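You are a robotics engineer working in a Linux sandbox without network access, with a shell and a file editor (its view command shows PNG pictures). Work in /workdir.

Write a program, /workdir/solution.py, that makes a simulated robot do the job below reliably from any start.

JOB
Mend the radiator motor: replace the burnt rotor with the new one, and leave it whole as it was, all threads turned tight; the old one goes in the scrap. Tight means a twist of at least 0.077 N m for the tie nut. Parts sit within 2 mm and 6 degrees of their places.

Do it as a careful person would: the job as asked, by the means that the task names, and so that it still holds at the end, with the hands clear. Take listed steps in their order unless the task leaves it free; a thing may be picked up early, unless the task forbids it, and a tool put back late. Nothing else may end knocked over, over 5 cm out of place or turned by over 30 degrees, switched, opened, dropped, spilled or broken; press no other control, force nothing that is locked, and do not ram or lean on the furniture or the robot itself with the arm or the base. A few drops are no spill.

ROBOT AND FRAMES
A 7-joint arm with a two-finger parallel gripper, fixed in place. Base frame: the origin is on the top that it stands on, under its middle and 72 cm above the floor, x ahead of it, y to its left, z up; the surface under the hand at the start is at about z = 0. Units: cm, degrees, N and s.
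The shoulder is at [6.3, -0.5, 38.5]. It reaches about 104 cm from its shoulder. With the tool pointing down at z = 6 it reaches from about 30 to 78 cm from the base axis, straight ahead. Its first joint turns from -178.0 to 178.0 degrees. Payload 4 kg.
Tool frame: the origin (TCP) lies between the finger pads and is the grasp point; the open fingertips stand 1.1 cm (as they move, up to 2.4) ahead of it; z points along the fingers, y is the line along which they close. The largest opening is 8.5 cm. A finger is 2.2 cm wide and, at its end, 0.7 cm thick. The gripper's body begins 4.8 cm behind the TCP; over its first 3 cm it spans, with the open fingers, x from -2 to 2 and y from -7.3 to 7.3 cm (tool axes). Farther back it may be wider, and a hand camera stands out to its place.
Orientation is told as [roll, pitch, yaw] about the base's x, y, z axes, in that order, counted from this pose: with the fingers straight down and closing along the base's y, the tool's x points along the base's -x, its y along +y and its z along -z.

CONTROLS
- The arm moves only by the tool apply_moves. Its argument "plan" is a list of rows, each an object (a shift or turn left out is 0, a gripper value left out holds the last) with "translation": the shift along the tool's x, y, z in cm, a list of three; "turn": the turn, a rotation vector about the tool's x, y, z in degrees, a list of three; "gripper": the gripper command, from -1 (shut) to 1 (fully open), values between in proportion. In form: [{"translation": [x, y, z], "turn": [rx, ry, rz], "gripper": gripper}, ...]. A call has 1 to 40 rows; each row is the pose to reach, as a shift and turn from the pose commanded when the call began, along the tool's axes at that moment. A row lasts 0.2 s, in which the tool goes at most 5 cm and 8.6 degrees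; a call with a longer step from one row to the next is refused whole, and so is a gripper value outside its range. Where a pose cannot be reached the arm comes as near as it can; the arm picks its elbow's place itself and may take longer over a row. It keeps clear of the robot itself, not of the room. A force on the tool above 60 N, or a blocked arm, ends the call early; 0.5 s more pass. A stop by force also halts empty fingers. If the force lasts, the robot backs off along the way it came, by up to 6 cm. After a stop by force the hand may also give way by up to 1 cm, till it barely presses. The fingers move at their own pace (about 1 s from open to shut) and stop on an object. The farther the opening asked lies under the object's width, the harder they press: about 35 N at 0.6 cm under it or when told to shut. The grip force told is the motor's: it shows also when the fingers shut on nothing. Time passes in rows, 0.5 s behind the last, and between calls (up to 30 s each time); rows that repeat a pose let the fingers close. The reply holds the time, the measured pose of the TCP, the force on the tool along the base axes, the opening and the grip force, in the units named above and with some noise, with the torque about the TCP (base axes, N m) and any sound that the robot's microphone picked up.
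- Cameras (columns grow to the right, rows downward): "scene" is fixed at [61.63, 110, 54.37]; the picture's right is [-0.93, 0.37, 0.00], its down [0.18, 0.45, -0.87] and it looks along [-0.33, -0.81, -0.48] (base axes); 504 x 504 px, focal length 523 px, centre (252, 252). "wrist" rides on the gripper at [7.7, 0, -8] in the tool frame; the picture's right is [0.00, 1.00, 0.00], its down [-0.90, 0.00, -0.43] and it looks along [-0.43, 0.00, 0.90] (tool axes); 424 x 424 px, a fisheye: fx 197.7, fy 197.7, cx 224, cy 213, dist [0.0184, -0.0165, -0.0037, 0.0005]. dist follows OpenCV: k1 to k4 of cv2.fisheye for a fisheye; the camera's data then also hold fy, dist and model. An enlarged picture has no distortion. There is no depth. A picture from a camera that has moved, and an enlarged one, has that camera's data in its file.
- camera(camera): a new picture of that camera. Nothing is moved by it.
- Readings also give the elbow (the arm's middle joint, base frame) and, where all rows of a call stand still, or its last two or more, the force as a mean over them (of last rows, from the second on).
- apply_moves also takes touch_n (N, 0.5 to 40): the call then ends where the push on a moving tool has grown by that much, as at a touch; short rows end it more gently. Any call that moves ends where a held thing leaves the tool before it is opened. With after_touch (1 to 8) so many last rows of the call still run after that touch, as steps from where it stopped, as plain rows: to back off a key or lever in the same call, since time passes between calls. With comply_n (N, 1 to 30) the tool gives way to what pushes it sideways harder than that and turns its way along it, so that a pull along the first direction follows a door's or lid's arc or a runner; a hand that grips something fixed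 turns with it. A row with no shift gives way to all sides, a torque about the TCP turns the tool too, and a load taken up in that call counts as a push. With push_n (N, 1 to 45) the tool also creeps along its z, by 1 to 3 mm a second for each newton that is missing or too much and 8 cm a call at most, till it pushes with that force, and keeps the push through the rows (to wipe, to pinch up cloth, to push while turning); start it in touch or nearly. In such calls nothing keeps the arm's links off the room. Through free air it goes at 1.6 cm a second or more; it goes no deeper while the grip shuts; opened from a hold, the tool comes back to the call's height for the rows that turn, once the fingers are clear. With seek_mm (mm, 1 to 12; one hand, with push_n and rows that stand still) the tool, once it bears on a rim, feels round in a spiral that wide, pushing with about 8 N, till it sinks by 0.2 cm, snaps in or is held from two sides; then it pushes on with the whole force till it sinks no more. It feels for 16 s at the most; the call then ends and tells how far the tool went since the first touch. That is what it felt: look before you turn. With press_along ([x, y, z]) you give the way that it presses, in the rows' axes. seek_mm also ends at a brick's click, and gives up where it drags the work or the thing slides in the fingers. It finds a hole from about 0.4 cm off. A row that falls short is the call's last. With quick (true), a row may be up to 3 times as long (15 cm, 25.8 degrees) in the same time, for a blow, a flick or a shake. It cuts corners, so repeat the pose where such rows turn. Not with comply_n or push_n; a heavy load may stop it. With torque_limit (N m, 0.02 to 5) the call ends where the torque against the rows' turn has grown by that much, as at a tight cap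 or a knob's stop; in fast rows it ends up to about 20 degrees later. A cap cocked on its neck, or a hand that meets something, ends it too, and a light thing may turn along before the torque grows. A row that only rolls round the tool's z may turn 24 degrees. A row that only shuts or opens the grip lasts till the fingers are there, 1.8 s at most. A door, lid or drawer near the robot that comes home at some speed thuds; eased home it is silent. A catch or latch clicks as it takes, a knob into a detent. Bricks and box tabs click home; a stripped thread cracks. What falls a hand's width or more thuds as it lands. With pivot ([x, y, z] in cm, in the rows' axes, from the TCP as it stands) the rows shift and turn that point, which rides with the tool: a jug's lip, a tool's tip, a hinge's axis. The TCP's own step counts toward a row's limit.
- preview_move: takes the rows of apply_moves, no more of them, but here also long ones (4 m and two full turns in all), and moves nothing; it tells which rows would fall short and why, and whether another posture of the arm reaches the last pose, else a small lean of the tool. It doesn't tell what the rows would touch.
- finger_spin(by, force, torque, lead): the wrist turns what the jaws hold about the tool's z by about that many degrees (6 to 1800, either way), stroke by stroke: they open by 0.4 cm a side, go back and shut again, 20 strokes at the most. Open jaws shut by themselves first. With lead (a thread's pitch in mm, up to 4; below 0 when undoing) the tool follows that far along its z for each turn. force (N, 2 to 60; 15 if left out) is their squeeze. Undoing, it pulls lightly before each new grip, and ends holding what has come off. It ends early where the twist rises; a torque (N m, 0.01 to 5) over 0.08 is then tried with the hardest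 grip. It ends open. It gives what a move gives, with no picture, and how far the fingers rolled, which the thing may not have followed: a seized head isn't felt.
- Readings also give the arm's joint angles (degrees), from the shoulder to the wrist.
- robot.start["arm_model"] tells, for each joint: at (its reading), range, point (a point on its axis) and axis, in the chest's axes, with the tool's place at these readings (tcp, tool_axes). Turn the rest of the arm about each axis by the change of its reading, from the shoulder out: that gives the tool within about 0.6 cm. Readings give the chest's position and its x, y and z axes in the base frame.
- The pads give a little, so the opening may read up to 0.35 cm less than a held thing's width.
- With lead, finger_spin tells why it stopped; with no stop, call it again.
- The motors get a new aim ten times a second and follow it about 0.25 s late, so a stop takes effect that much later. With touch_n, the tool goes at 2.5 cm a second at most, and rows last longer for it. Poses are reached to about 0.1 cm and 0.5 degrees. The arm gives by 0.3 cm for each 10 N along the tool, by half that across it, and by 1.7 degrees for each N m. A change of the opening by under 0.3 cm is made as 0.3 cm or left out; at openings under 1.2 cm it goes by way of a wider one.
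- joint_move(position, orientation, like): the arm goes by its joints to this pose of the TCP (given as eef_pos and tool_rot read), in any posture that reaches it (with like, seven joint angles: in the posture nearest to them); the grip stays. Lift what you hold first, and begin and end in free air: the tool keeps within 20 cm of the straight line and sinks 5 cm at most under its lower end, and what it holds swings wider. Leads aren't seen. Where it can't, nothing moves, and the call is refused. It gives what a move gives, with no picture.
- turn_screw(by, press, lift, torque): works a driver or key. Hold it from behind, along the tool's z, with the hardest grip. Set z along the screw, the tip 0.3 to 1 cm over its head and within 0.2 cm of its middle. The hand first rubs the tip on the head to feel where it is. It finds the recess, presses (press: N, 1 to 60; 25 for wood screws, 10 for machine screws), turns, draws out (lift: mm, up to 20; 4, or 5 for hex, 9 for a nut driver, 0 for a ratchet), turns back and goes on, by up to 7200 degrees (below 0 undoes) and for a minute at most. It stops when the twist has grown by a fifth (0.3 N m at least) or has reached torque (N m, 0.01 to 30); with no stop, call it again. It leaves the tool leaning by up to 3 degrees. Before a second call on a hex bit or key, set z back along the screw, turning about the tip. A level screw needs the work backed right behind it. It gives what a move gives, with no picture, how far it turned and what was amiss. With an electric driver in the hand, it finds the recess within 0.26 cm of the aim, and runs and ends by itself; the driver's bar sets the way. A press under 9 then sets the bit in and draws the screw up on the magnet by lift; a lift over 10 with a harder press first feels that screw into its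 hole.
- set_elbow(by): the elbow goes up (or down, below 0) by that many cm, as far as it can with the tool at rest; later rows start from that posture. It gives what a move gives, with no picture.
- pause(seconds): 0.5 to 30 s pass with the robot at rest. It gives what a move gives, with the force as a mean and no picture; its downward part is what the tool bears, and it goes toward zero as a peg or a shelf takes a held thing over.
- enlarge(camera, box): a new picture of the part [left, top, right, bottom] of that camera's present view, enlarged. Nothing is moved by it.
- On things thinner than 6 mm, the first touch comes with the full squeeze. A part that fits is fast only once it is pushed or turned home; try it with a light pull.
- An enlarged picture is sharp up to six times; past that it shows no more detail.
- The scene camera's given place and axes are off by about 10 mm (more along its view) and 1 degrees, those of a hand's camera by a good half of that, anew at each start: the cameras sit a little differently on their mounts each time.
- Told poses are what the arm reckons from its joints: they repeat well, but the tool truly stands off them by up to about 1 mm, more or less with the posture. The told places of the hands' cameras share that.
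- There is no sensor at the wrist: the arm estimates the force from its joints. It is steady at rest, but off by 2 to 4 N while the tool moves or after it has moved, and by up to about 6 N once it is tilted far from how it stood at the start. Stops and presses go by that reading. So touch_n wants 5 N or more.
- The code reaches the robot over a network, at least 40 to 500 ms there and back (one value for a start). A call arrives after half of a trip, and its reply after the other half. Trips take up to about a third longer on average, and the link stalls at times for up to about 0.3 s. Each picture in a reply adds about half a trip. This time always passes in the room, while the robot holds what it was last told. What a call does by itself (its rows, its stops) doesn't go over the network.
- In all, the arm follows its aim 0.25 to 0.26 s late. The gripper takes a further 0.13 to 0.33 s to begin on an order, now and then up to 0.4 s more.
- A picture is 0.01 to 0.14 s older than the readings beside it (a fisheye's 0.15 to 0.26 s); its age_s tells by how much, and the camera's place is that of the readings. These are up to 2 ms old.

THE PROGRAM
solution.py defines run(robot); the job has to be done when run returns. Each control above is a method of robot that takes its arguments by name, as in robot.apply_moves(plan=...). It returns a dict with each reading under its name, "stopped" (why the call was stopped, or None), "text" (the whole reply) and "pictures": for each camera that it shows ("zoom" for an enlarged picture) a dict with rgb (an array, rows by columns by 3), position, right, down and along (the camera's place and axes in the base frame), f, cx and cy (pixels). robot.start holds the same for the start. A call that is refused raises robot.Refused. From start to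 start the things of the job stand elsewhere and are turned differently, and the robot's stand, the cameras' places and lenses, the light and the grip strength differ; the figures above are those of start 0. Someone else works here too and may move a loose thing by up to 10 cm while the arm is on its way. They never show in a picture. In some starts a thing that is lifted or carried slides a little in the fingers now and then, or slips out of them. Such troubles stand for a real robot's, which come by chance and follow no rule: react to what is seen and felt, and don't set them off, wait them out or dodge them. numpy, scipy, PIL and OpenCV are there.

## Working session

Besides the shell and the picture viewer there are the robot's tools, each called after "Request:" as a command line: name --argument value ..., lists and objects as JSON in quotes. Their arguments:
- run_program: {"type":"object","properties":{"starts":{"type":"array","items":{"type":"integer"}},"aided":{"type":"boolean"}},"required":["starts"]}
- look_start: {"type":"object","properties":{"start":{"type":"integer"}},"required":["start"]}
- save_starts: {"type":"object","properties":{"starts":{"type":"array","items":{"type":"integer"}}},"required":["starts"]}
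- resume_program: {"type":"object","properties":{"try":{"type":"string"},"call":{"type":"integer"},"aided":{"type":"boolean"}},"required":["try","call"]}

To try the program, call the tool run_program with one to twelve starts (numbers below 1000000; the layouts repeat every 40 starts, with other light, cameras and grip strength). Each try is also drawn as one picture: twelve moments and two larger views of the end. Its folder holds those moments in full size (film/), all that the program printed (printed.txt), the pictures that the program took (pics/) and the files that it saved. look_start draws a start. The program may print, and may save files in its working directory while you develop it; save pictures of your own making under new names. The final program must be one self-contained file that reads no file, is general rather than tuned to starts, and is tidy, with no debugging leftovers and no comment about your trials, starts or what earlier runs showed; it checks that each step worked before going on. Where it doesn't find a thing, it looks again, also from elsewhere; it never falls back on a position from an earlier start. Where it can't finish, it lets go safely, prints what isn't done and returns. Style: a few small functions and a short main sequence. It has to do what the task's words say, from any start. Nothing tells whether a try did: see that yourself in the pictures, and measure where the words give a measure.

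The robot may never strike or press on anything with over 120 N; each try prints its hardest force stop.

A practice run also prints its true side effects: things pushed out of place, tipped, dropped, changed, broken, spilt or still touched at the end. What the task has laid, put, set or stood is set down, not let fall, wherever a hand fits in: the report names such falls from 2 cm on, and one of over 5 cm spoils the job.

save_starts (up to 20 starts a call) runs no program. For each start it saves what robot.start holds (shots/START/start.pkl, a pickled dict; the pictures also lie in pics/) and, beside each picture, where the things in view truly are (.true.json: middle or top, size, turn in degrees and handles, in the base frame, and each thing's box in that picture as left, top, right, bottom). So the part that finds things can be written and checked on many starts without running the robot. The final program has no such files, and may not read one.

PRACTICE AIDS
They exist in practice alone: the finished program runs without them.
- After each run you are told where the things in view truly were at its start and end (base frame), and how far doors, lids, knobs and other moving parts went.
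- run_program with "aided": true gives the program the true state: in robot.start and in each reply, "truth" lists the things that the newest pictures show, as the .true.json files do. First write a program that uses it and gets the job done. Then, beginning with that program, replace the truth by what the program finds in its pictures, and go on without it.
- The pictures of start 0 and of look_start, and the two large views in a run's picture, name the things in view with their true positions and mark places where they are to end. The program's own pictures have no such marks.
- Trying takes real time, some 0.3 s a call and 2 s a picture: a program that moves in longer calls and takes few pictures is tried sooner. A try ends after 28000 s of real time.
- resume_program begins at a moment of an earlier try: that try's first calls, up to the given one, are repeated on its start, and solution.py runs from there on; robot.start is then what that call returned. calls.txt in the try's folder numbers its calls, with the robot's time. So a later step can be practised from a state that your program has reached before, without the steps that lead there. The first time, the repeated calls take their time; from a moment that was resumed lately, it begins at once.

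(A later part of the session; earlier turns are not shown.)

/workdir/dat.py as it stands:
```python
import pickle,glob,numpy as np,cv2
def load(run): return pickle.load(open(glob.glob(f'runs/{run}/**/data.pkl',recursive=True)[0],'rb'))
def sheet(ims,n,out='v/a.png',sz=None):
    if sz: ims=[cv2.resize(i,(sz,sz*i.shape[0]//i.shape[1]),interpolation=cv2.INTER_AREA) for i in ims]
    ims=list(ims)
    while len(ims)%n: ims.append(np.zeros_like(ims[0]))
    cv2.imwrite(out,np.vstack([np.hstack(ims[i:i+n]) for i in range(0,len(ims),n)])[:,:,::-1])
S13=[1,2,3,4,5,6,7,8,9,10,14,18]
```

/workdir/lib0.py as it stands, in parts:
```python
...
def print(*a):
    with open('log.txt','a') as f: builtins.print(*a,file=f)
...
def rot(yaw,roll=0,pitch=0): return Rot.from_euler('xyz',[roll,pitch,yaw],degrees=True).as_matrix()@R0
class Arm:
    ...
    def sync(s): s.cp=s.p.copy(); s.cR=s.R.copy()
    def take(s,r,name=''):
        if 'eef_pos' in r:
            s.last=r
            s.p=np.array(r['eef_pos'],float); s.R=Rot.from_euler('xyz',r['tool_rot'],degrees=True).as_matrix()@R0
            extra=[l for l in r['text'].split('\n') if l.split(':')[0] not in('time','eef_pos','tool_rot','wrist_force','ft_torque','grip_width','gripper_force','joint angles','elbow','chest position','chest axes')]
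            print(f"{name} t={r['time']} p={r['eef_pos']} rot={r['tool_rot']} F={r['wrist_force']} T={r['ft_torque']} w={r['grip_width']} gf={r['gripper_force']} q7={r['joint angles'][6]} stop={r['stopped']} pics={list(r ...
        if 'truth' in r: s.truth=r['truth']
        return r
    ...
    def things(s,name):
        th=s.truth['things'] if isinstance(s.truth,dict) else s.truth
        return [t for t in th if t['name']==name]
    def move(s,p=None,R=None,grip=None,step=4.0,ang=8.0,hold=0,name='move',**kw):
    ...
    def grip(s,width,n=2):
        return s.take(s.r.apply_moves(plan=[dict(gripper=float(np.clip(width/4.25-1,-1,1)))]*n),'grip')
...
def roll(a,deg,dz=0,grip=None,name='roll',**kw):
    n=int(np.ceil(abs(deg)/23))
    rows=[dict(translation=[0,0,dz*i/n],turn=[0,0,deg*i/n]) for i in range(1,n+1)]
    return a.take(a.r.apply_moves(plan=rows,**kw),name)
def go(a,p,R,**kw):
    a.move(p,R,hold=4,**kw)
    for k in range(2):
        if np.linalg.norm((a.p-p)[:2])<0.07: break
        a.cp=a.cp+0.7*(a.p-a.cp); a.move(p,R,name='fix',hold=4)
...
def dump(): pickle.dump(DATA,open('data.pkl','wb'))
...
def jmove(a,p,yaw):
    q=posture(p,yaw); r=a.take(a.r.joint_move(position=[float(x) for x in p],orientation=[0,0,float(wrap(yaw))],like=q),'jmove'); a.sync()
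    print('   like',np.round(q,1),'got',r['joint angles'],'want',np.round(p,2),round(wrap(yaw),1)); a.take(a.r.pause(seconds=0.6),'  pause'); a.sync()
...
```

View /workdir/v/a.png

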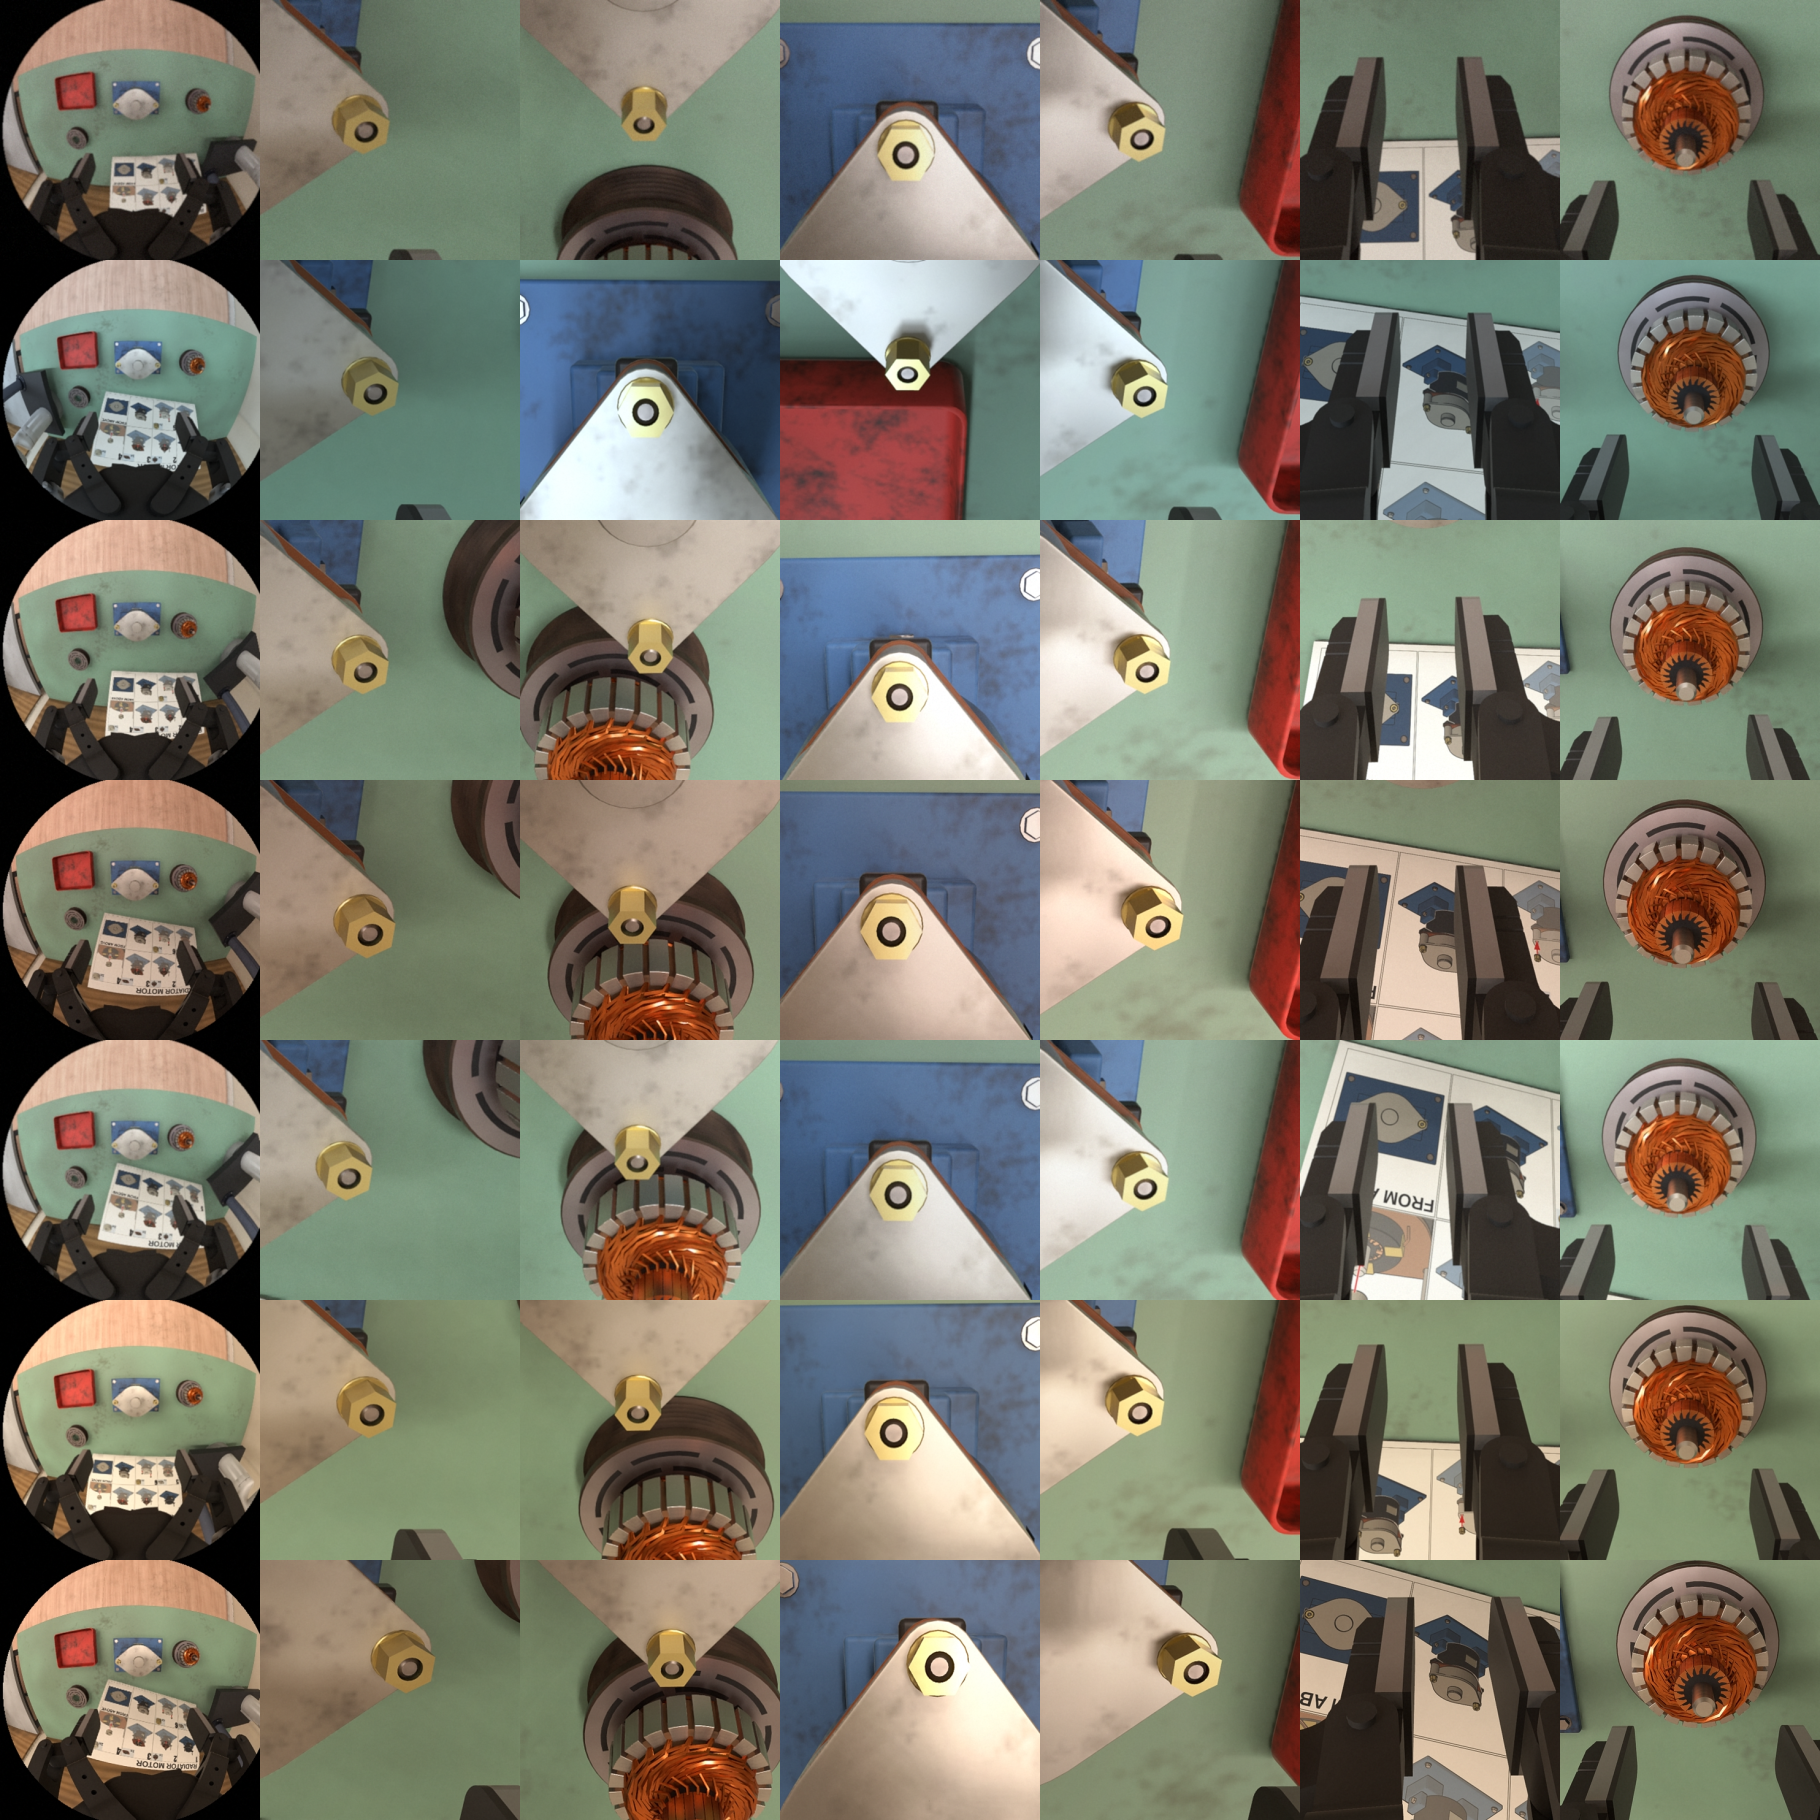

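```bash
mkdir -p /workdir/src; cd /workdir; cat > src/a_head.py <<'E'
import cv2
import numpy as np
from scipy import ndimage
from scipy.optimize import least_squares
from scipy.spatial.transform import Rotation

UP = np.array([0.0, 0.0, 1.0])


# ---------------------------------------------------------------- geometry

def wrap(angle, period=360.0):
    return (angle + period / 2) % period - period / 2


def heading(yaw):
    return np.array([np.cos(np.radians(yaw)), np.sin(np.radians(yaw)), 0.0])


def bearing(vector):
    return float(np.degrees(np.arctan2(vector[1], vector[0])))


def turned(vector):
    """The rotation matrix of a rotation vector in degrees."""
    return Rotation.from_rotvec(vector, degrees=True).as_matrix()


def at_height(point, z):
    return np.array([point[0], point[1], z], float)


def apart(a, b):
    return float(np.hypot(a[0] - b[0], a[1] - b[1]))


class Pose:
    """A place and three axes (the columns of a matrix)."""

    def __init__(self, place, axes):
        self.place = np.array(place, float)
        self.axes = turned(UP * axes) if np.isscalar(axes) else np.array(axes, float)

    def __matmul__(self, other):
        if isinstance(other, Pose):
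            return Pose(self @ other.place, self.axes @ other.axes)
        return np.asarray(other, float) @ self.axes.T + self.place

    def inverse(self):
        return Pose(-self.place @ self.axes, self.axes.T)

    def shifted(self, by):
        return Pose(self.place + by, self.axes)

    def nudged(self, step):
        """Shifted by step[:3] and turned about its own place by step[3:], in the outer axes."""
        return Pose(self.place + step[:3], turned(step[3:]) @ self.axes)

    @property
    def yaw(self):
        return bearing(self.axes[:, 0])

    @property
    def tilt(self):
        return float(np.degrees(np.arccos(np.clip(self.axes[2, 2], -1, 1))))


# An outline is an array of rows [x, y, z, tangent x, y, z] along edges that show in a picture.

def circle(radius, z, x=0.0, count=40):
    a = np.linspace(0, 2 * np.pi, count, endpoint=False)
    c, s, zero = np.cos(a), np.sin(a), np.zeros(count)
    return np.column_stack([x + radius * c, radius * s, zero + z, -s, c, zero])


def polygon(corners, z, per_side=8):
    corners, rows = np.array(corners, float), []
    for a, b in zip(corners, np.roll(corners, -1, axis=0)):
        along = (b - a) / np.linalg.norm(b - a)
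        rows += [[*(a + (b - a) * t), z, *along, 0.0] for t in np.linspace(0.12, 0.88, per_side)]
    return np.array(rows)


def rectangle(x, y, z, per_side=20):
    return polygon([(x, y), (-x, y), (-x, -y), (x, -y)], z, per_side)


def hexagon(flats, z):
    return polygon([heading(30 + 60 * k)[:2] * flats / np.sqrt(3) for k in range(6)], z)


def lozenge(radius, ear, reach, z):
    """The rim of a disc with two round ears at x = +-reach, joined by straight flanks."""
    bend = np.arccos((radius - ear) / reach)
    flank = reach * np.sin(bend)
    normal = np.r_[np.linspace(0.15, 0.9, 4) * bend, np.full(12, bend),
                   bend + np.linspace(0.1, 0.9, 6) * (np.pi / 2 - bend)]
    c, s = np.cos(normal), np.sin(normal)
    run = np.r_[np.zeros(4), np.linspace(0.05, 0.95, 12) * flank, np.zeros(6)]
    on_ear = np.arange(len(normal)) < 16
    r = np.where(on_ear, ear, radius)
    quarter = np.column_stack([on_ear * reach + r * c - run * s, r * s + run * c, 0 * c + z, -s, c, 0 * c])
    return np.vstack([quarter * [i, j, 1, i, j, 1] for i in (1, -1) for j in (1, -1)])

E
cat > src/b_view.py <<'E'

# ---------------------------------------------------------------- pictures

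class View:
    """A picture with its camera. `mount` corrects the told place, in the camera's own axes."""

    def __init__(self, picture, mount=np.zeros(6)):
        self.picture = picture
        self.rgb = picture["rgb"].astype(np.float32)
        told = Pose(picture["position"], np.column_stack([picture[k] for k in ("right", "down", "along")]))
        self.camera = told @ Pose(mount[:3], turned(mount[3:]))
        self.focal = np.array([picture["f"], picture.get("fy", picture["f"])])
        self.centre = np.array([picture["cx"], picture["cy"]])
        self.fisheye = picture.get("model") == "fisheye"
        self.usable = np.ones(self.rgb.shape[:2], np.uint8)

    def pixels(self, points):
        local = self.camera.inverse() @ points
        side, depth = local[..., :2], local[..., 2:]
        if not self.fisheye:
            return np.where(depth > 0.1, side / np.maximum(depth, 0.1), 1e3) * self.focal + self.centre
        radius = np.linalg.norm(side, axis=-1, keepdims=True) + 1e-9
        angle = np.arctan2(radius, depth)
        bent = angle * (1 + sum(k * angle ** (2 * i + 2) for i, k in enumerate(self.picture["dist"])))
        return np.where(angle < 1.12, side / radius * bent, 1e3) * self.focal + self.centre

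    def sample(self, image, pixels, how=cv2.INTER_LINEAR):
        pixels = np.clip(pixels - 0.5, -9, 9999).astype(np.float32)
        return cv2.remap(image, pixels[..., 0], pixels[..., 1], how)

    def shows(self, pixels):
        return self.sample(self.usable, pixels, cv2.INTER_NEAREST) > 0

    def top_view(self, centre, cells, cell):
        """The level plane through `centre`, seen from straight above; the first index runs along x."""
        steps = np.arange(-cells, cells + 1) * cell
        points = np.stack(np.meshgrid(steps, steps, [0.0], indexing="ij"), -1)[:, :, 0] + centre
        pixels = self.pixels(points)
        density = np.linalg.norm(pixels[cells + 1, cells] - pixels[cells, cells])
        blurred = cv2.GaussianBlur(self.rgb, (0, 0), float(np.clip(0.4 * density, 0.3, 6)))
        return self.sample(blurred, pixels), self.shows(pixels)


def edge_field(image, shown):
    """Edges as complex numbers: strength from 0 to 1, and twice the angle of the normal."""
    smooth = cv2.GaussianBlur(np.sqrt(image + 4), (0, 0), 0.8)
    along_x, along_y = np.gradient(smooth, axis=(0, 1))
    field = ((along_x + 1j * along_y) ** 2).sum(-1)
    field = field / (np.abs(field) + 0.06) * ndimage.binary_erosion(shown, iterations=3)
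    return ndimage.gaussian_filter(field, 0.6).astype(np.complex64)


def match(view, outline, near, radius, cell, yaws=(0.0,)):
    """The best fit of an upright outline within `radius` of the point `near`: (pose, score up to 1)."""
    span = int(radius / cell)
    rim = int(np.linalg.norm(outline[:, :2], axis=1).max() / cell) + 2
    fields = {z: edge_field(*view.top_view(near + UP * z, span + rim, cell)) for z in set(outline[:, 2])}
    best = (None, -1.0)
    for yaw in yaws:
        axes = turned(UP * yaw)
        offsets = np.rint(outline[:, :3] @ axes.T / cell).astype(int) + rim
        normals = -((outline[:, 3:] @ axes.T) @ [1, -1j, 0]) ** 2
        score = np.zeros((2 * span + 1, 2 * span + 1), np.float32)
        for z, (i, j, _), normal in zip(outline[:, 2], offsets, normals.astype(np.complex64)):
            score += (fields[z][i:i + 2 * span + 1, j:j + 2 * span + 1] * normal).real
        i, j = np.unravel_index(score.argmax(), score.shape)
        if score[i, j] / len(outline) > best[1]:
            best = (Pose(near + np.array([i - span, j - span, 0]) * cell, yaw), score[i, j] / len(outline))
    return best


def edge_points(view, outline, pose, reach):
    """Seeks the real edge across each outline point: (model points, edge pixels, normals, weights)."""
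    pixels = view.pixels(pose @ outline[:, :3])
    tangents = view.pixels(pose @ (outline[:, :3] + 0.02 * outline[:, 3:])) - pixels
    tangents /= np.linalg.norm(tangents, axis=1, keepdims=True) + 1e-9
    normals = tangents[:, ::-1] * [1, -1]
    steps = np.arange(-reach - 2, reach + 2.01, 0.5)
    lines = pixels[:, None] + steps[None, :, None] * normals[:, None]
    profile = np.mean([view.sample(view.rgb, lines + k * tangents[:, None]) for k in (-2, -1, 0, 1, 2)], axis=0)
    slope = np.linalg.norm(ndimage.gaussian_filter1d(profile, 1.5, axis=1, order=1), axis=2) * 2
    peaks = (slope[:, 1:-1] >= slope[:, :-2]) & (slope[:, 1:-1] > slope[:, 2:])
    merit = peaks * np.minimum(slope[:, 1:-1], 25) * np.exp(-0.5 * (steps[1:-1] / (0.6 * reach)) ** 2)
    rows, k = np.arange(len(pixels)), merit.argmax(1) + 1
    left, top, right = slope[rows, k - 1], slope[rows, k], slope[rows, k + 1]
    offset = steps[k] + 0.25 * (left - right) / np.minimum(left - 2 * top + right, -1e-6)
    good = (merit.max(1) > 1.0) & (top > 2.5) & view.shows(lines).all(1)
    weights = np.minimum(top / 8, 1)
    return outline[good, :3], (pixels + offset[:, None] * normals)[good], normals[good], weights[good]


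def refine(views, outline, pose, slack, reaches=(7, 4, 2.5, 2.5)):
    """Fits the outline to the edges in the views: (pose, share of the outline that lies on an edge).

    `slack` tells how far the pose may stray: x, y, z in cm and three turns in degrees, 0 for fixed.
    """
    slack, step = np.array(slack, float), np.zeros(6)

    def misfit(free, found):
        moved = pose.nudged(free * slack)
        gaps = [((view.pixels(moved @ points) - pixels) * normals).sum(1) * weights
                for view, (points, pixels, normals, weights) in zip(views, found)]
        return np.concatenate(gaps + [free])

    for reach in reaches:
        found = [edge_points(view, outline, pose.nudged(step * slack), reach) for view in views]
        fit = least_squares(misfit, step, args=(found,), loss="cauchy", f_scale=reach / 4)
        step = fit.x
    return pose.nudged(step * slack), float((np.abs(fit.fun[:-6]) < 1.0).sum() / len(outline))

E
cat > vis.py <<'E'
exec(open('src/a_head.py').read()); exec(open('src/b_view.py').read())
from dat import *
def draw(view,outline,pose,col=(255,0,255),im=None):
    im=view.picture['rgb'].copy() if im is None else im
    for u,v in view.pixels(pose@outline[:,:3]): cv2.circle(im,(int((u-.5)*16),int((v-.5)*16)),14,col,-1,cv2.LINE_AA,4)
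    return im
E
cat > t1.py <<'E'
from vis import *
import time
NUT=np.vstack([hexagon(1.2,1.0),circle(0.33,1.0)])
np.set_printoptions(precision=3,suppress=True,linewidth=160)
ims=[];res={}
for s in S13:
    D=load(f'013_start{s}'); c=[t for t in D[0]['truth'] if t['name']=='end cover'][0]
    M=Pose(np.array(c['centre'])*[1,1,0],c['yaw']); obs=[]; t0=time.time(); sc=[]
    for k,d in enumerate([d for d in D if d['tag']=='calnut']):
        v=View(d['pic']); g=M@[5.7*(-1,1)[k%2],0,12.3]
        p,score=match(v,NUT,g,2.0,0.035,np.arange(0,60,6)); p,sh=refine([v],NUT,p,[1,1,1,0,0,10])
        obs.append((k%2,d['pic'],v.pixels(p@[0,0,1.0]))); sc.append((round(float(score),2),round(sh,2)))
        if s==7: ims.append(draw(v,NUT,p))
    def f(x):
        m=Pose([x[6],x[7],0],x[8]); r=[]
        for k,pic,uv in obs:
            v=View({**pic,'rgb':pic['rgb'][:1,:1]},x[:6]); X=m@[5.7*(-1,1)[k],0,13.3]
            r+=list((v.pixels(X)-uv)/v.focal*np.linalg.norm(X-v.camera.place))
        return np.array(r)
    fit=least_squares(f,np.r_[np.zeros(6),M.place[:2],M.yaw]); res[s]=fit.x
    print(s,fit.x[:6],'dM',fit.x[6:]-np.r_[M.place[:2],M.yaw],'rms',fit.fun.std().round(3),'max',abs(fit.fun).max().round(3),min(sc),round(time.time()-t0,1))
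pickle.dump(res,open('mounts13.pkl','wb')); sheet(ims,5,sz=300)
E
python3 t1.py
```

```text
1 [ 1.879  0.268 -0.508  0.537 -4.916 10.899] dM [  0.094  -0.06  -11.934] rms 0.006 max 0.013 (0.76, 0.95) 0.4
2 [-1.062 -0.497  1.117  0.568  3.515 -7.974] dM [-0.029 -0.01   8.5  ] rms 0.008 max 0.018 (0.52, 0.95) 0.3
3 [  5.65    1.91    0.053  -0.01  -18.631  38.463] dM [  0.127   0.022 -43.029] rms 0.011 max 0.025 (0.77, 0.95) 0.3
4 [ 2.708  1.319 -0.167  0.001 -9.33  18.51 ] dM [ -0.147   0.056 -21.09 ] rms 0.009 max 0.025 (0.8, 0.97) 0.3
5 [ 0.368 -0.529 -0.781  0.433 -0.522  1.46 ] dM [ 0.024  0.015 -0.606] rms 0.01 max 0.021 (0.8, 0.95) 0.3
6 [ -5.757   2.504   1.842   0.088  21.36  -43.812] dM [-0.03   0.01  48.516] rms 0.006 max 0.015 (0.71, 0.94) 0.8
7 [  5.548   1.486   1.596  -0.097 -17.906  37.821] dM [ -0.019   0.119 -42.274] rms 0.008 max 0.019 (0.69, 1.0) 0.5
8 [-0.696 -0.477 -0.166  0.033  1.222 -3.885] dM [0.026 0.072 4.164] rms 0.011 max 0.02 (0.76, 0.92) 0.4
9 [ 2.036  0.056 -0.542  0.378 -4.748 11.442] dM [  0.21    0.04  -12.961] rms 0.011 max 0.025 (0.81, 0.94) 0.3
10 [ 0.049  0.18   0.008 -0.289 -1.974  3.986] dM [-0.028 -0.06  -4.249] rms 0.008 max 0.017 (0.76, 0.92) 0.3
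14 [-1.05   0.244 -0.046 -0.644  4.776 -9.73 ] dM [-0.008 -0.17  11.192] rms 0.007 max 0.016 (0.8, 0.94) 0.3
18 [ 0.607  0.57   0.629  0.186 -4.31  10.108] dM [  0.019   0.052 -11.   ] rms 0.005 max 0.011 (0.77, 0.9) 0.3
```

View /workdir/v/a.png

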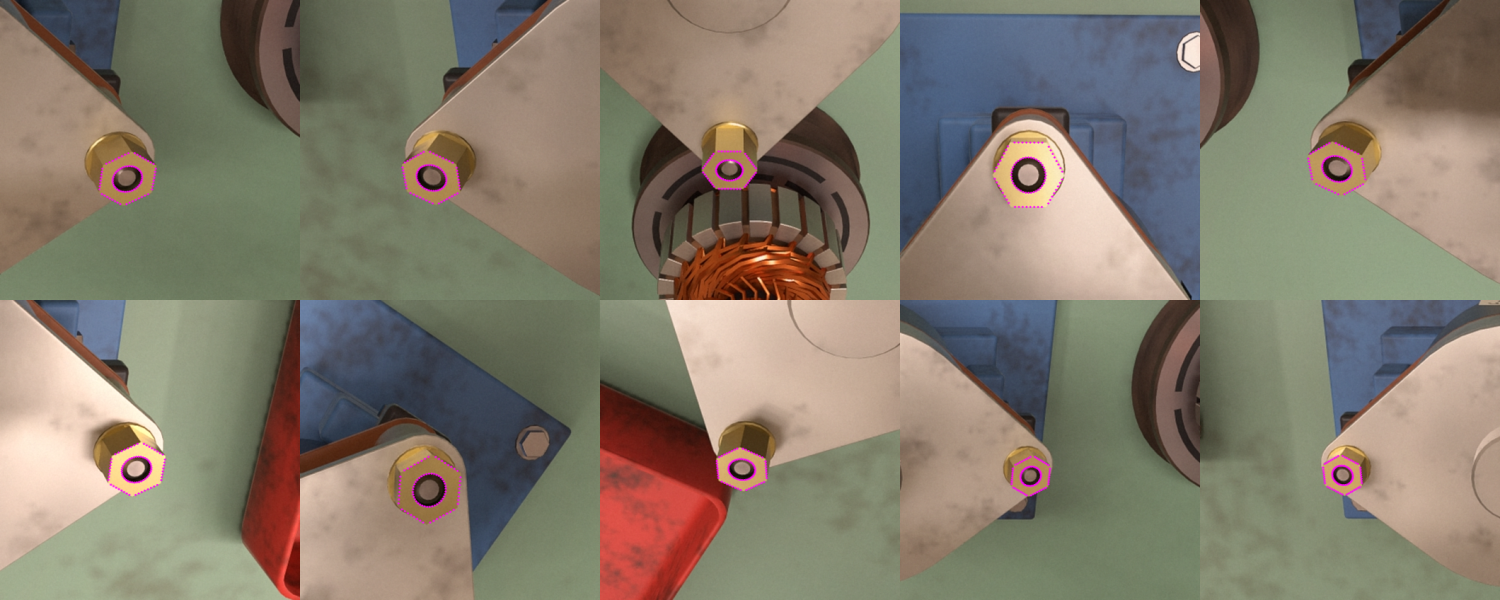

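```bash
cd /workdir; sed -i 's/        return np.array(r)/        return np.array(r+[(x[8]-M.yaw)*1])/; s/^    print(s,fit/    if 1: print(s,fit/' t1.py; python3 t1.py | cut -c1-110; cat > t2.py <<'E'
from vis import *
np.set_printoptions(precision=3,suppress=True,linewidth=160)
mounts=pickle.load(open('mounts13.pkl','rb')); ims=[]
def line(a,b,n=12):
    a,b=np.array(a,float),np.array(b,float); t=(b-a)/np.linalg.norm(b-a)
    return np.array([[*(a+(b-a)*k),*t] for k in np.linspace(.1,.9,n)])
for s in S13:
    D=load(f'013_start{s}'); d=[d for d in D if d['tag']=='fingers'][1]; v=View(d['pic'],mounts[s][:6]); T=Pose(d['p'],d['R']); w=d['w']
    o=[]
    for sg in(-1,1):
        a,b=sg*w/2,sg*(w/2+0.75)
        o+=[line([1.1,b,-1.35],[1.1,b,2.4]),line([1.1,a,2.4],[1.1,b,2.4]),line([1.1,a,-1.35],[1.1,b,-1.35]),line([-1.1,a,-1.35],[-1.1,a,1.8]),line([1.1,a+sg*0.15,-1.35],[1.1,a+sg*0.15,2.4])]
    o=np.vstack(o)
    p,sh=refine([v],o,T,[1,1,1,0,0,0],(12,7,4,3,3)); print(s,w,(T.inverse()@p).place,round(sh,2))
    ims.append(draw(v,o,T))
sheet(ims[:8],4)
E
python3 t2.py
```

```text
1 [ 0.231  0.025 -0.599  0.446  0.231  0.116] dM [ 0.12  -0.054 -0.   ] rms 0.008 max 0.019 (0.76, 0.95) 0.3
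2 [ 0.079 -0.575  1.092  0.529 -0.107 -0.286] dM [-0.021 -0.016  0.   ] rms 0.009 max 0.016 (0.52, 0.95) 0.3
3 [ 0.096 -0.031 -0.935  0.178 -0.131 -0.352] dM [ 0.162  0.053 -0.   ] rms 0.012 max 0.032 (0.77, 0.95) 0.3
4 [ 0.066  0.872 -0.393 -0.012 -0.166 -0.501] dM [-0.146  0.03  -0.   ] rms 0.011 max 0.024 (0.8, 0.97) 0.3
5 [ 0.277 -0.532 -0.782  0.434 -0.263  0.913] dM [ 0.025  0.015 -0.   ] rms 0.01 max 0.021 (0.8, 0.95) 0.3
6 [-0.363  0.064  0.662  0.019  0.49  -0.032] dM [-0.054  0.019  0.   ] rms 0.007 max 0.014 (0.71, 0.94) 0.3
7 [ 0.284 -0.535  0.627 -0.012  0.336 -0.302] dM [-0.024  0.127 -0.   ] rms 0.011 max 0.027 (0.69, 1.0) 0.3
8 [-0.099 -0.494 -0.179  0.079 -0.569 -0.127] dM [0.023 0.071 0.   ] rms 0.01 max 0.02 (0.76, 0.92) 0.3
9 [ 0.227 -0.204 -0.651  0.374  0.772 -0.274] dM [ 0.205  0.063 -0.   ] rms 0.012 max 0.022 (0.81, 0.94) 0.3
10 [-0.515  0.192  0.016 -0.302 -0.118  0.16 ] dM [-0.03 -0.06 -0.  ] rms 0.008 max 0.017 (0.76, 0.92) 0.3
14 [ 0.431  0.206 -0.076 -0.593 -0.115  0.338] dM [-0.02  -0.166  0.   ] rms 0.007 max 0.012 (0.8, 0.94) 0.3
18 [-0.717  0.584  0.634  0.239  0.4    0.17 ] dM [ 0.024  0.058 -0.   ] rms 0.006 max 0.017 (0.77, 0.9) 0.3
1 2.05 [-0.272 -0.06   0.366] 0.45
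2 1.95 [-0.391  0.015  0.313] 0.44
3 1.99 [-0.174  0.06   0.359] 0.62
4 2.05 [-0.427  0.028  0.483] 0.4
5 1.99 [-0.421 -0.104  0.449] 0.42
6 2.04 [-0.347  0.036  0.489] 0.41
7 2.0 [-0.007  0.001  0.026] 0.65
8 2.03 [-0.293 -0.061  0.301] 0.54
9 2.05 [-0.35  -0.111  0.501] 0.47
10 2.0 [-0.252  0.079  0.416] 0.41
14 2.0 [-0.689 -0.014  0.865] 0.6
18 1.98 [-0.302 -0.008  0.479] 0.44
```

View /workdir/v/a.png

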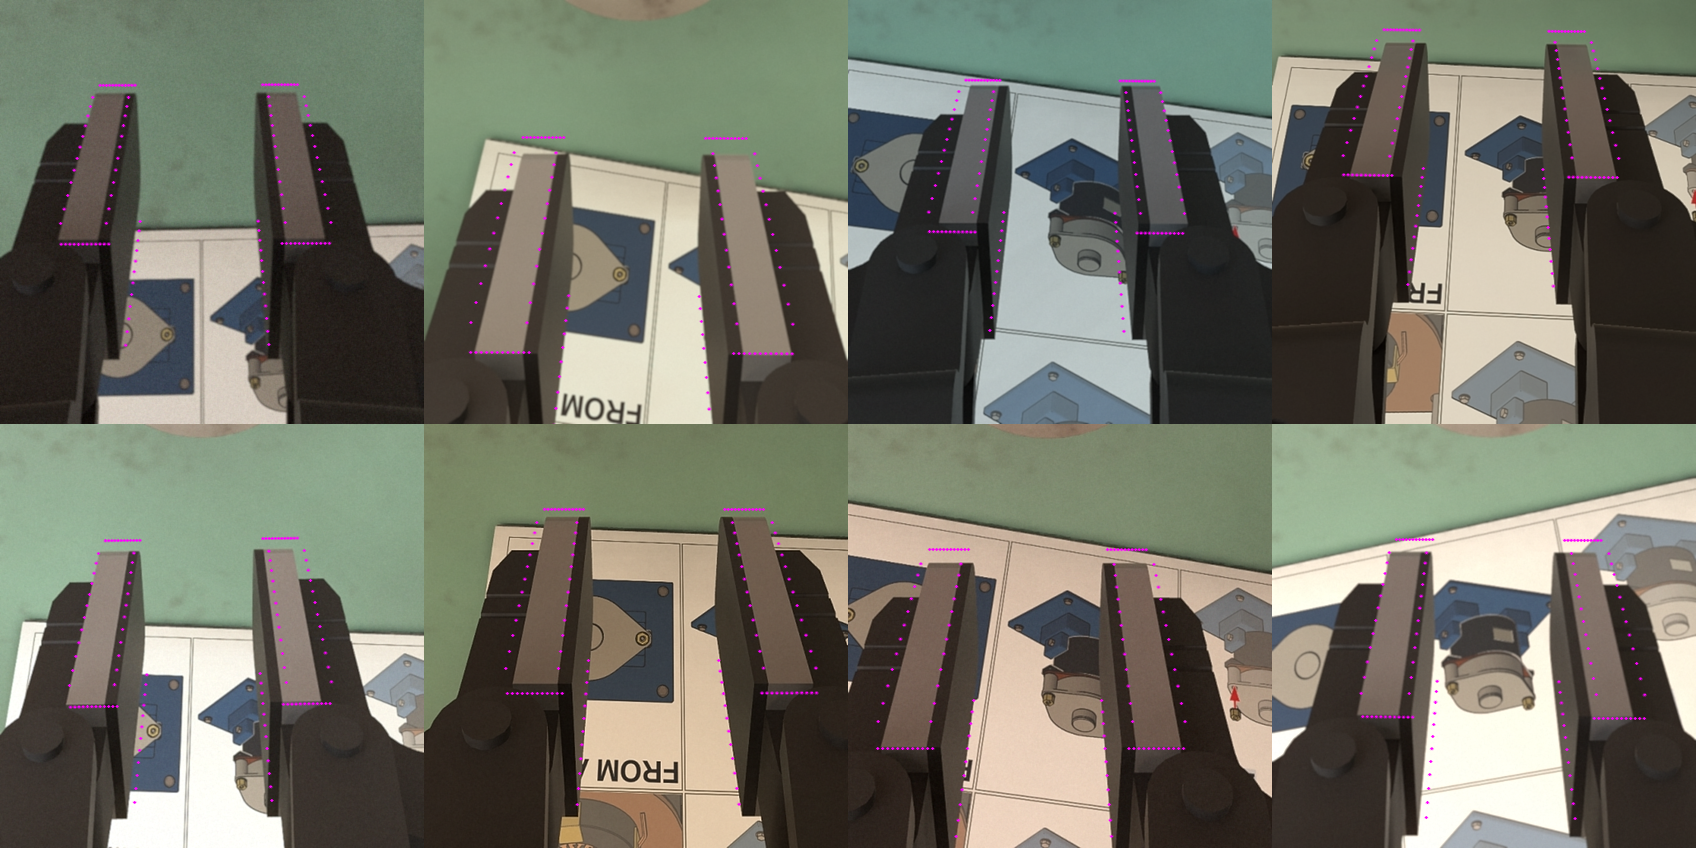

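```bash
cd /workdir; cat >> vis.py <<'E'
import json
np.set_printoptions(precision=3,suppress=True,linewidth=160)
def picfile(run,name):
    p=json.load(open(f'runs/{run}/pics/{name}.json')); p['rgb']=cv2.imread(f'runs/{run}/pics/{name}.png')[:,:,::-1].copy(); return p
E
cat > t3.py <<'E'
from vis import *
NUT=np.vstack([hexagon(1.2,1.0),circle(0.33,1.0)])
obs=[]
for run,n,X in[('005_start0','005_zoom',[28,33.3,13.3]),('005_start0','005_zoom',[28,44.7,13.3]),('005_start0','011_zoom',[28,33.3,13.3]),('005_start0','015_zoom',[28,33.3,13.3]),('007_start0','066_zoom',[40.07,32.93,1.0]),('009_start0','218_zoom',[40,37.96,1.0])]:
    pic=picfile(run,n); v=View(pic); p,sc=match(v,NUT,np.array(X)-UP,1.5,0.035,np.arange(0,60,6)); p,sh=refine([v],NUT,p,[1,1,1,0,0,10]); obs.append((pic,v.pixels(p@[0,0,1.]),np.array(X))); print(sc,sh)
def f(x):
    r=[]
    for pic,uv,X in obs:
        v=View(pic,x); r+=list((v.pixels(X)-uv)/v.focal*np.linalg.norm(X-v.camera.place))
    return np.r_[r,x*0.02]
fit=least_squares(f,np.zeros(6)); print(fit.x,fit.fun); m=fit.x; np.save('m0.npy',m)
ims=[]
def show(run,n,c,z,half,rings=()):
    v=View(picfile(run,n),m); cells=250; im,_=v.top_view(np.array([*c,z]),cells,half/cells); im=np.clip(im,0,255).astype(np.uint8).copy()
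    for r in rings: cv2.circle(im,(cells*16,cells*16),int(r/half*cells*16),(255,0,255),1,cv2.LINE_AA,4)
    k=1 if half>3 else 0.2
    for t in np.arange(-int(half/k),int(half/k)+1)*k:
        q=int(round(cells+t/half*cells)); im[cells-2:cells+3,min(q,500)]=(0,255,255); im[min(q,500),cells-2:cells+3]=(0,255,255)
    cv2.putText(im,f'{n} z={z} tick={k}',(3,14),0,.5,(255,255,0),1); ims.append(im)
M=(28,39)
show('007_start0','134_zoom',M,12.3,7.5,[4.6]); show('007_start0','134_zoom',M,13.8,2,[1.5]); show('007_start0','136_zoom',(28,33.3),13.3,1.2,[.2])
show('007_start0','136_zoom',(28,33.3),12.3,1.2,[.35,.95]); show('009_start0','192_zoom',M,9.6,7.5,[4.6]); show('007_start0','161_zoom',M,10.9,3.0,[2.7,1.42])
show('007_start0','161_zoom',M,11.8,1.2,[.9]);show('007_start0','161_zoom',M,12.6,1.2,[.35]); show('009_start0','218_zoom',M,9.3,7.5,[4.6])
show('010_start0','261_zoom',(29.2,14.9),5.9,6,[3.8]); show('010_start0','263_zoom',(29.2,14.9),9.2,2,[1.35]); show('009_start0','192_zoom',M,0.8,10)
sheet(ims,4,sz=450)
E
python3 t3.py
```

```text
0.84125346 1.0
0.90370274 1.0
0.81255645 0.9659090909090909
0.8833521 1.0
0.95185035 0.9772727272727273
0.861195 1.0
[-0.302  0.097  0.105 -0.331 -0.269  0.514] [-0.042 -0.06  -0.035 -0.029  0.026 -0.029  0.022 -0.018  0.014  0.141  0.018  0.    -0.006  0.002  0.002 -0.007 -0.005  0.01 ]
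```

View /workdir/v/a.png

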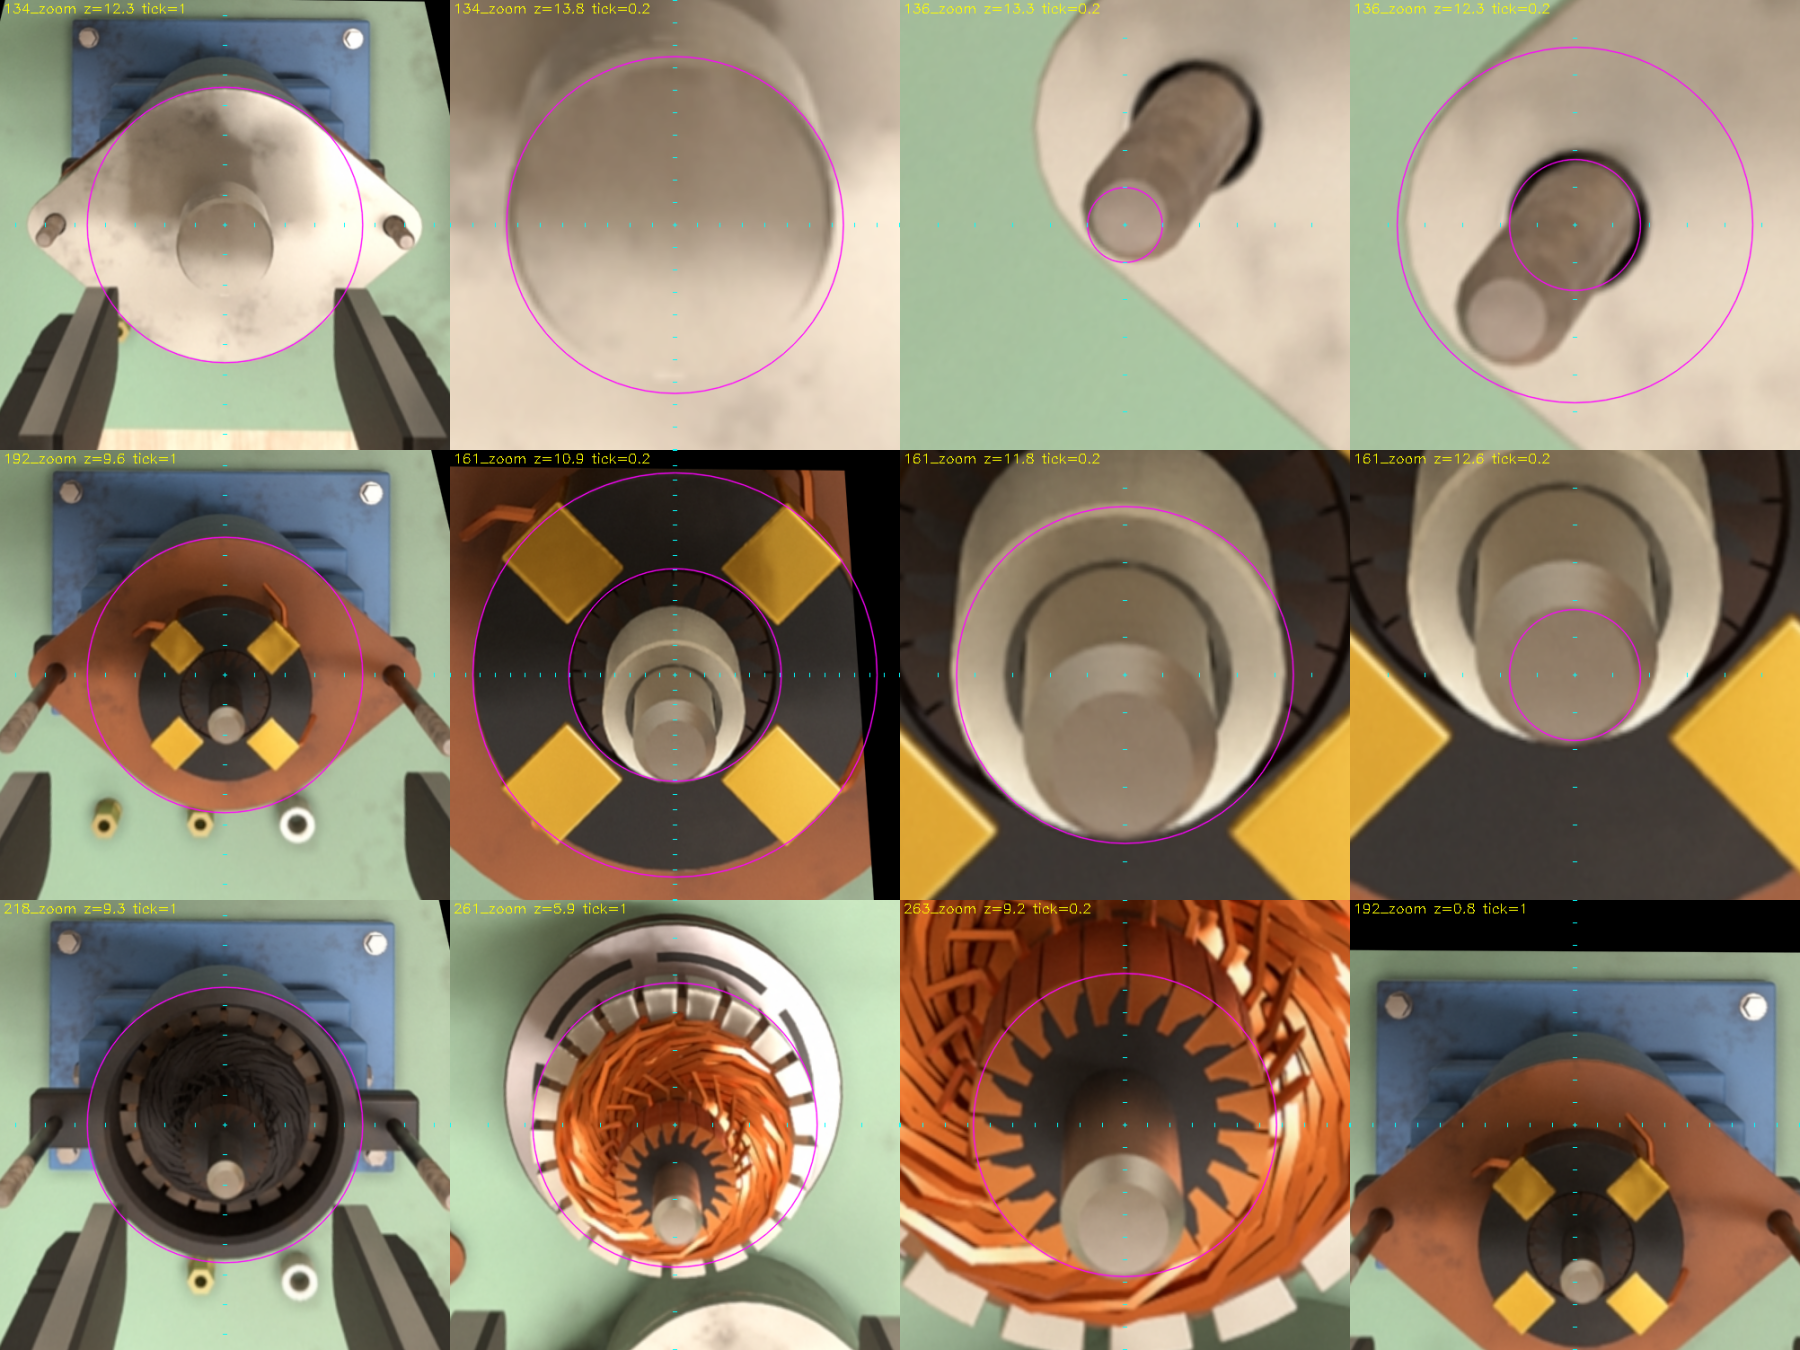

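```bash
cd /workdir; cat > e10.py <<'E'
def run(robot):
    a=Arm(robot); t0=time.time(); Z=np.array([0,0,1.])
    c=a.things('end cover')[0]; M=np.array(c['centre'])*[1,1,0]; my=c['yaw']; U=np.array([np.cos(np.radians(my)),np.sin(np.radians(my)),0]); hy=my+90
    def nut(n):
        a.take(robot.camera(camera='wrist')); t=min(a.things('tie nut'),key=lambda t:np.linalg.norm(np.array(t['centre'])[:2]-n[:2])); print('    > nut',t['centre'][2],'yaw',wrap(t['yaw']-my))
    n=M+5.7*U
    jmove(a,n+22*Z,hy); a.grip(2.4); go(a,n+15.0*Z,rot(hy),step=1); nut(n)
    a.take(robot.finger_spin(by=-120,force=20,lead=-1.0),'spin'); nut(n)
    for tq in (None,0.1,0.15,0.2,0.3,0.5,0.8):
        kw={} if tq is None else dict(torque=tq)
        r=a.take(robot.finger_spin(by=360,force=20,lead=1.0,**kw),f'spin{tq}'); nut(n)
    a.sync(); a.move(n+22*Z)
    n=M-5.7*U
    jmove(a,n+22*Z,hy); a.grip(2.4); go(a,n+15.0*Z,rot(hy),step=1); nut(n); a.grip(0)
    for k in [-4]*5+[4]*14:
        roll(a,k); r=robot.pause(seconds=0.5); print('    tz',r['ft_torque'][2],'hand',round(wrap(r['tool_rot'][2]-hy),1),[l for l in r['text'].split('\n') if 'sound' in l or 'crack' in l]); nut(n)
    a.grip(2.4)
E
cat lib0.py e10.py > solution.py
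```

```text
(no output)
```

Request:
run_program --starts '[0,6]' --aided true

```text
start 0: the program ran to its end; ended at 250 s after 88 calls; force stops 0; side effects: none; picture: runs/014_start0/film.png
truly, at the start (base frame, cm): new rotor middle [29.2, 14.9, 5.5], turned 69.0 degrees; brush plate middle [28.0, 39.0, 10.1], turned 90.0 degrees; end cover middle [28.0, 39.0, 11.7], turned 90.0 degrees; tie nut middle [28.0, 33.3, 12.8], turned 90.0 degrees; tie nut middle [28.0, 44.7, 12.8], turned 90.0 degrees; scrap top [32.0, 63.0, 0.4], turned 90.0 degrees; old pulley middle [29.2, 14.9, 1.7], turned 69.0 degrees
truly, at the end (base frame, cm): new rotor middle [29.2, 14.9, 5.5], turned 69.0 degrees; brush plate middle [28.0, 39.0, 10.1], turned 90.0 degrees; end cover middle [28.0, 39.0, 11.6], turned 90.0 degrees; tie nut middle [28.0, 33.3, 12.8], turned 59.0 degrees; tie nut middle [28.0, 44.7, 12.8], turned 45.0 degrees; scrap top [32.0, 63.0, 0.4], turned 90.0 degrees; leaflet middle [6.7, 37.3, 13.3], turned 99.0 degrees; old pulley middle [29.2, 14.9, 1.7], turned 69.0 degrees; scrap tray middle [32.0, 63.0, 2.0], turned 90.0 degrees; old pulley middle [11.0, 66.0, 1.7], turned 90.0 degrees

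start 6: the program ran to its end; ended at 257 s after 86 calls; force stops 0; side effects: none; picture: runs/014_start6/film.png
truly, at the start (base frame, cm): new rotor middle [36.7, -9.4, 5.5], turned -20.0 degrees; brush plate middle [54.0, -18.0, 10.1], turned 0.0 degrees; end cover middle [54.0, -18.0, 11.7], turned 0.0 degrees; tie nut middle [48.3, -18.0, 12.8], turned 0.0 degrees; tie nut middle [59.7, -18.0, 12.8], turned 0.0 degrees; scrap top [78.0, -22.0, 0.4], turned 0.0 degrees; leaflet middle [42.0, 9.8, 13.3], turned -3.0 degrees; old pulley middle [36.7, -9.4, 1.7], turned -20.0 degrees
truly, at the end (base frame, cm): new rotor middle [36.7, -9.4, 5.5], turned -20.0 degrees; brush plate middle [54.0, -18.0, 10.1], turned 0.0 degrees; end cover middle [54.0, -18.0, 11.6], turned 0.0 degrees; tie nut middle [48.3, -18.0, 12.8], turned -33.0 degrees; tie nut middle [59.7, -18.0, 12.8], turned -51.0 degrees; scrap top [78.0, -22.0, 0.4], turned 0.0 degrees; old pulley middle [36.7, -9.4, 1.7], turned -20.0 degrees; leaflet middle [42.0, 9.8, 13.3], turned -3.0 degrees; scrap tray middle [78.0, -22.0, 2.0], turned 0.0 degrees; old pulley middle [81.0, -1.0, 1.7], turned 0.0 degrees
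```

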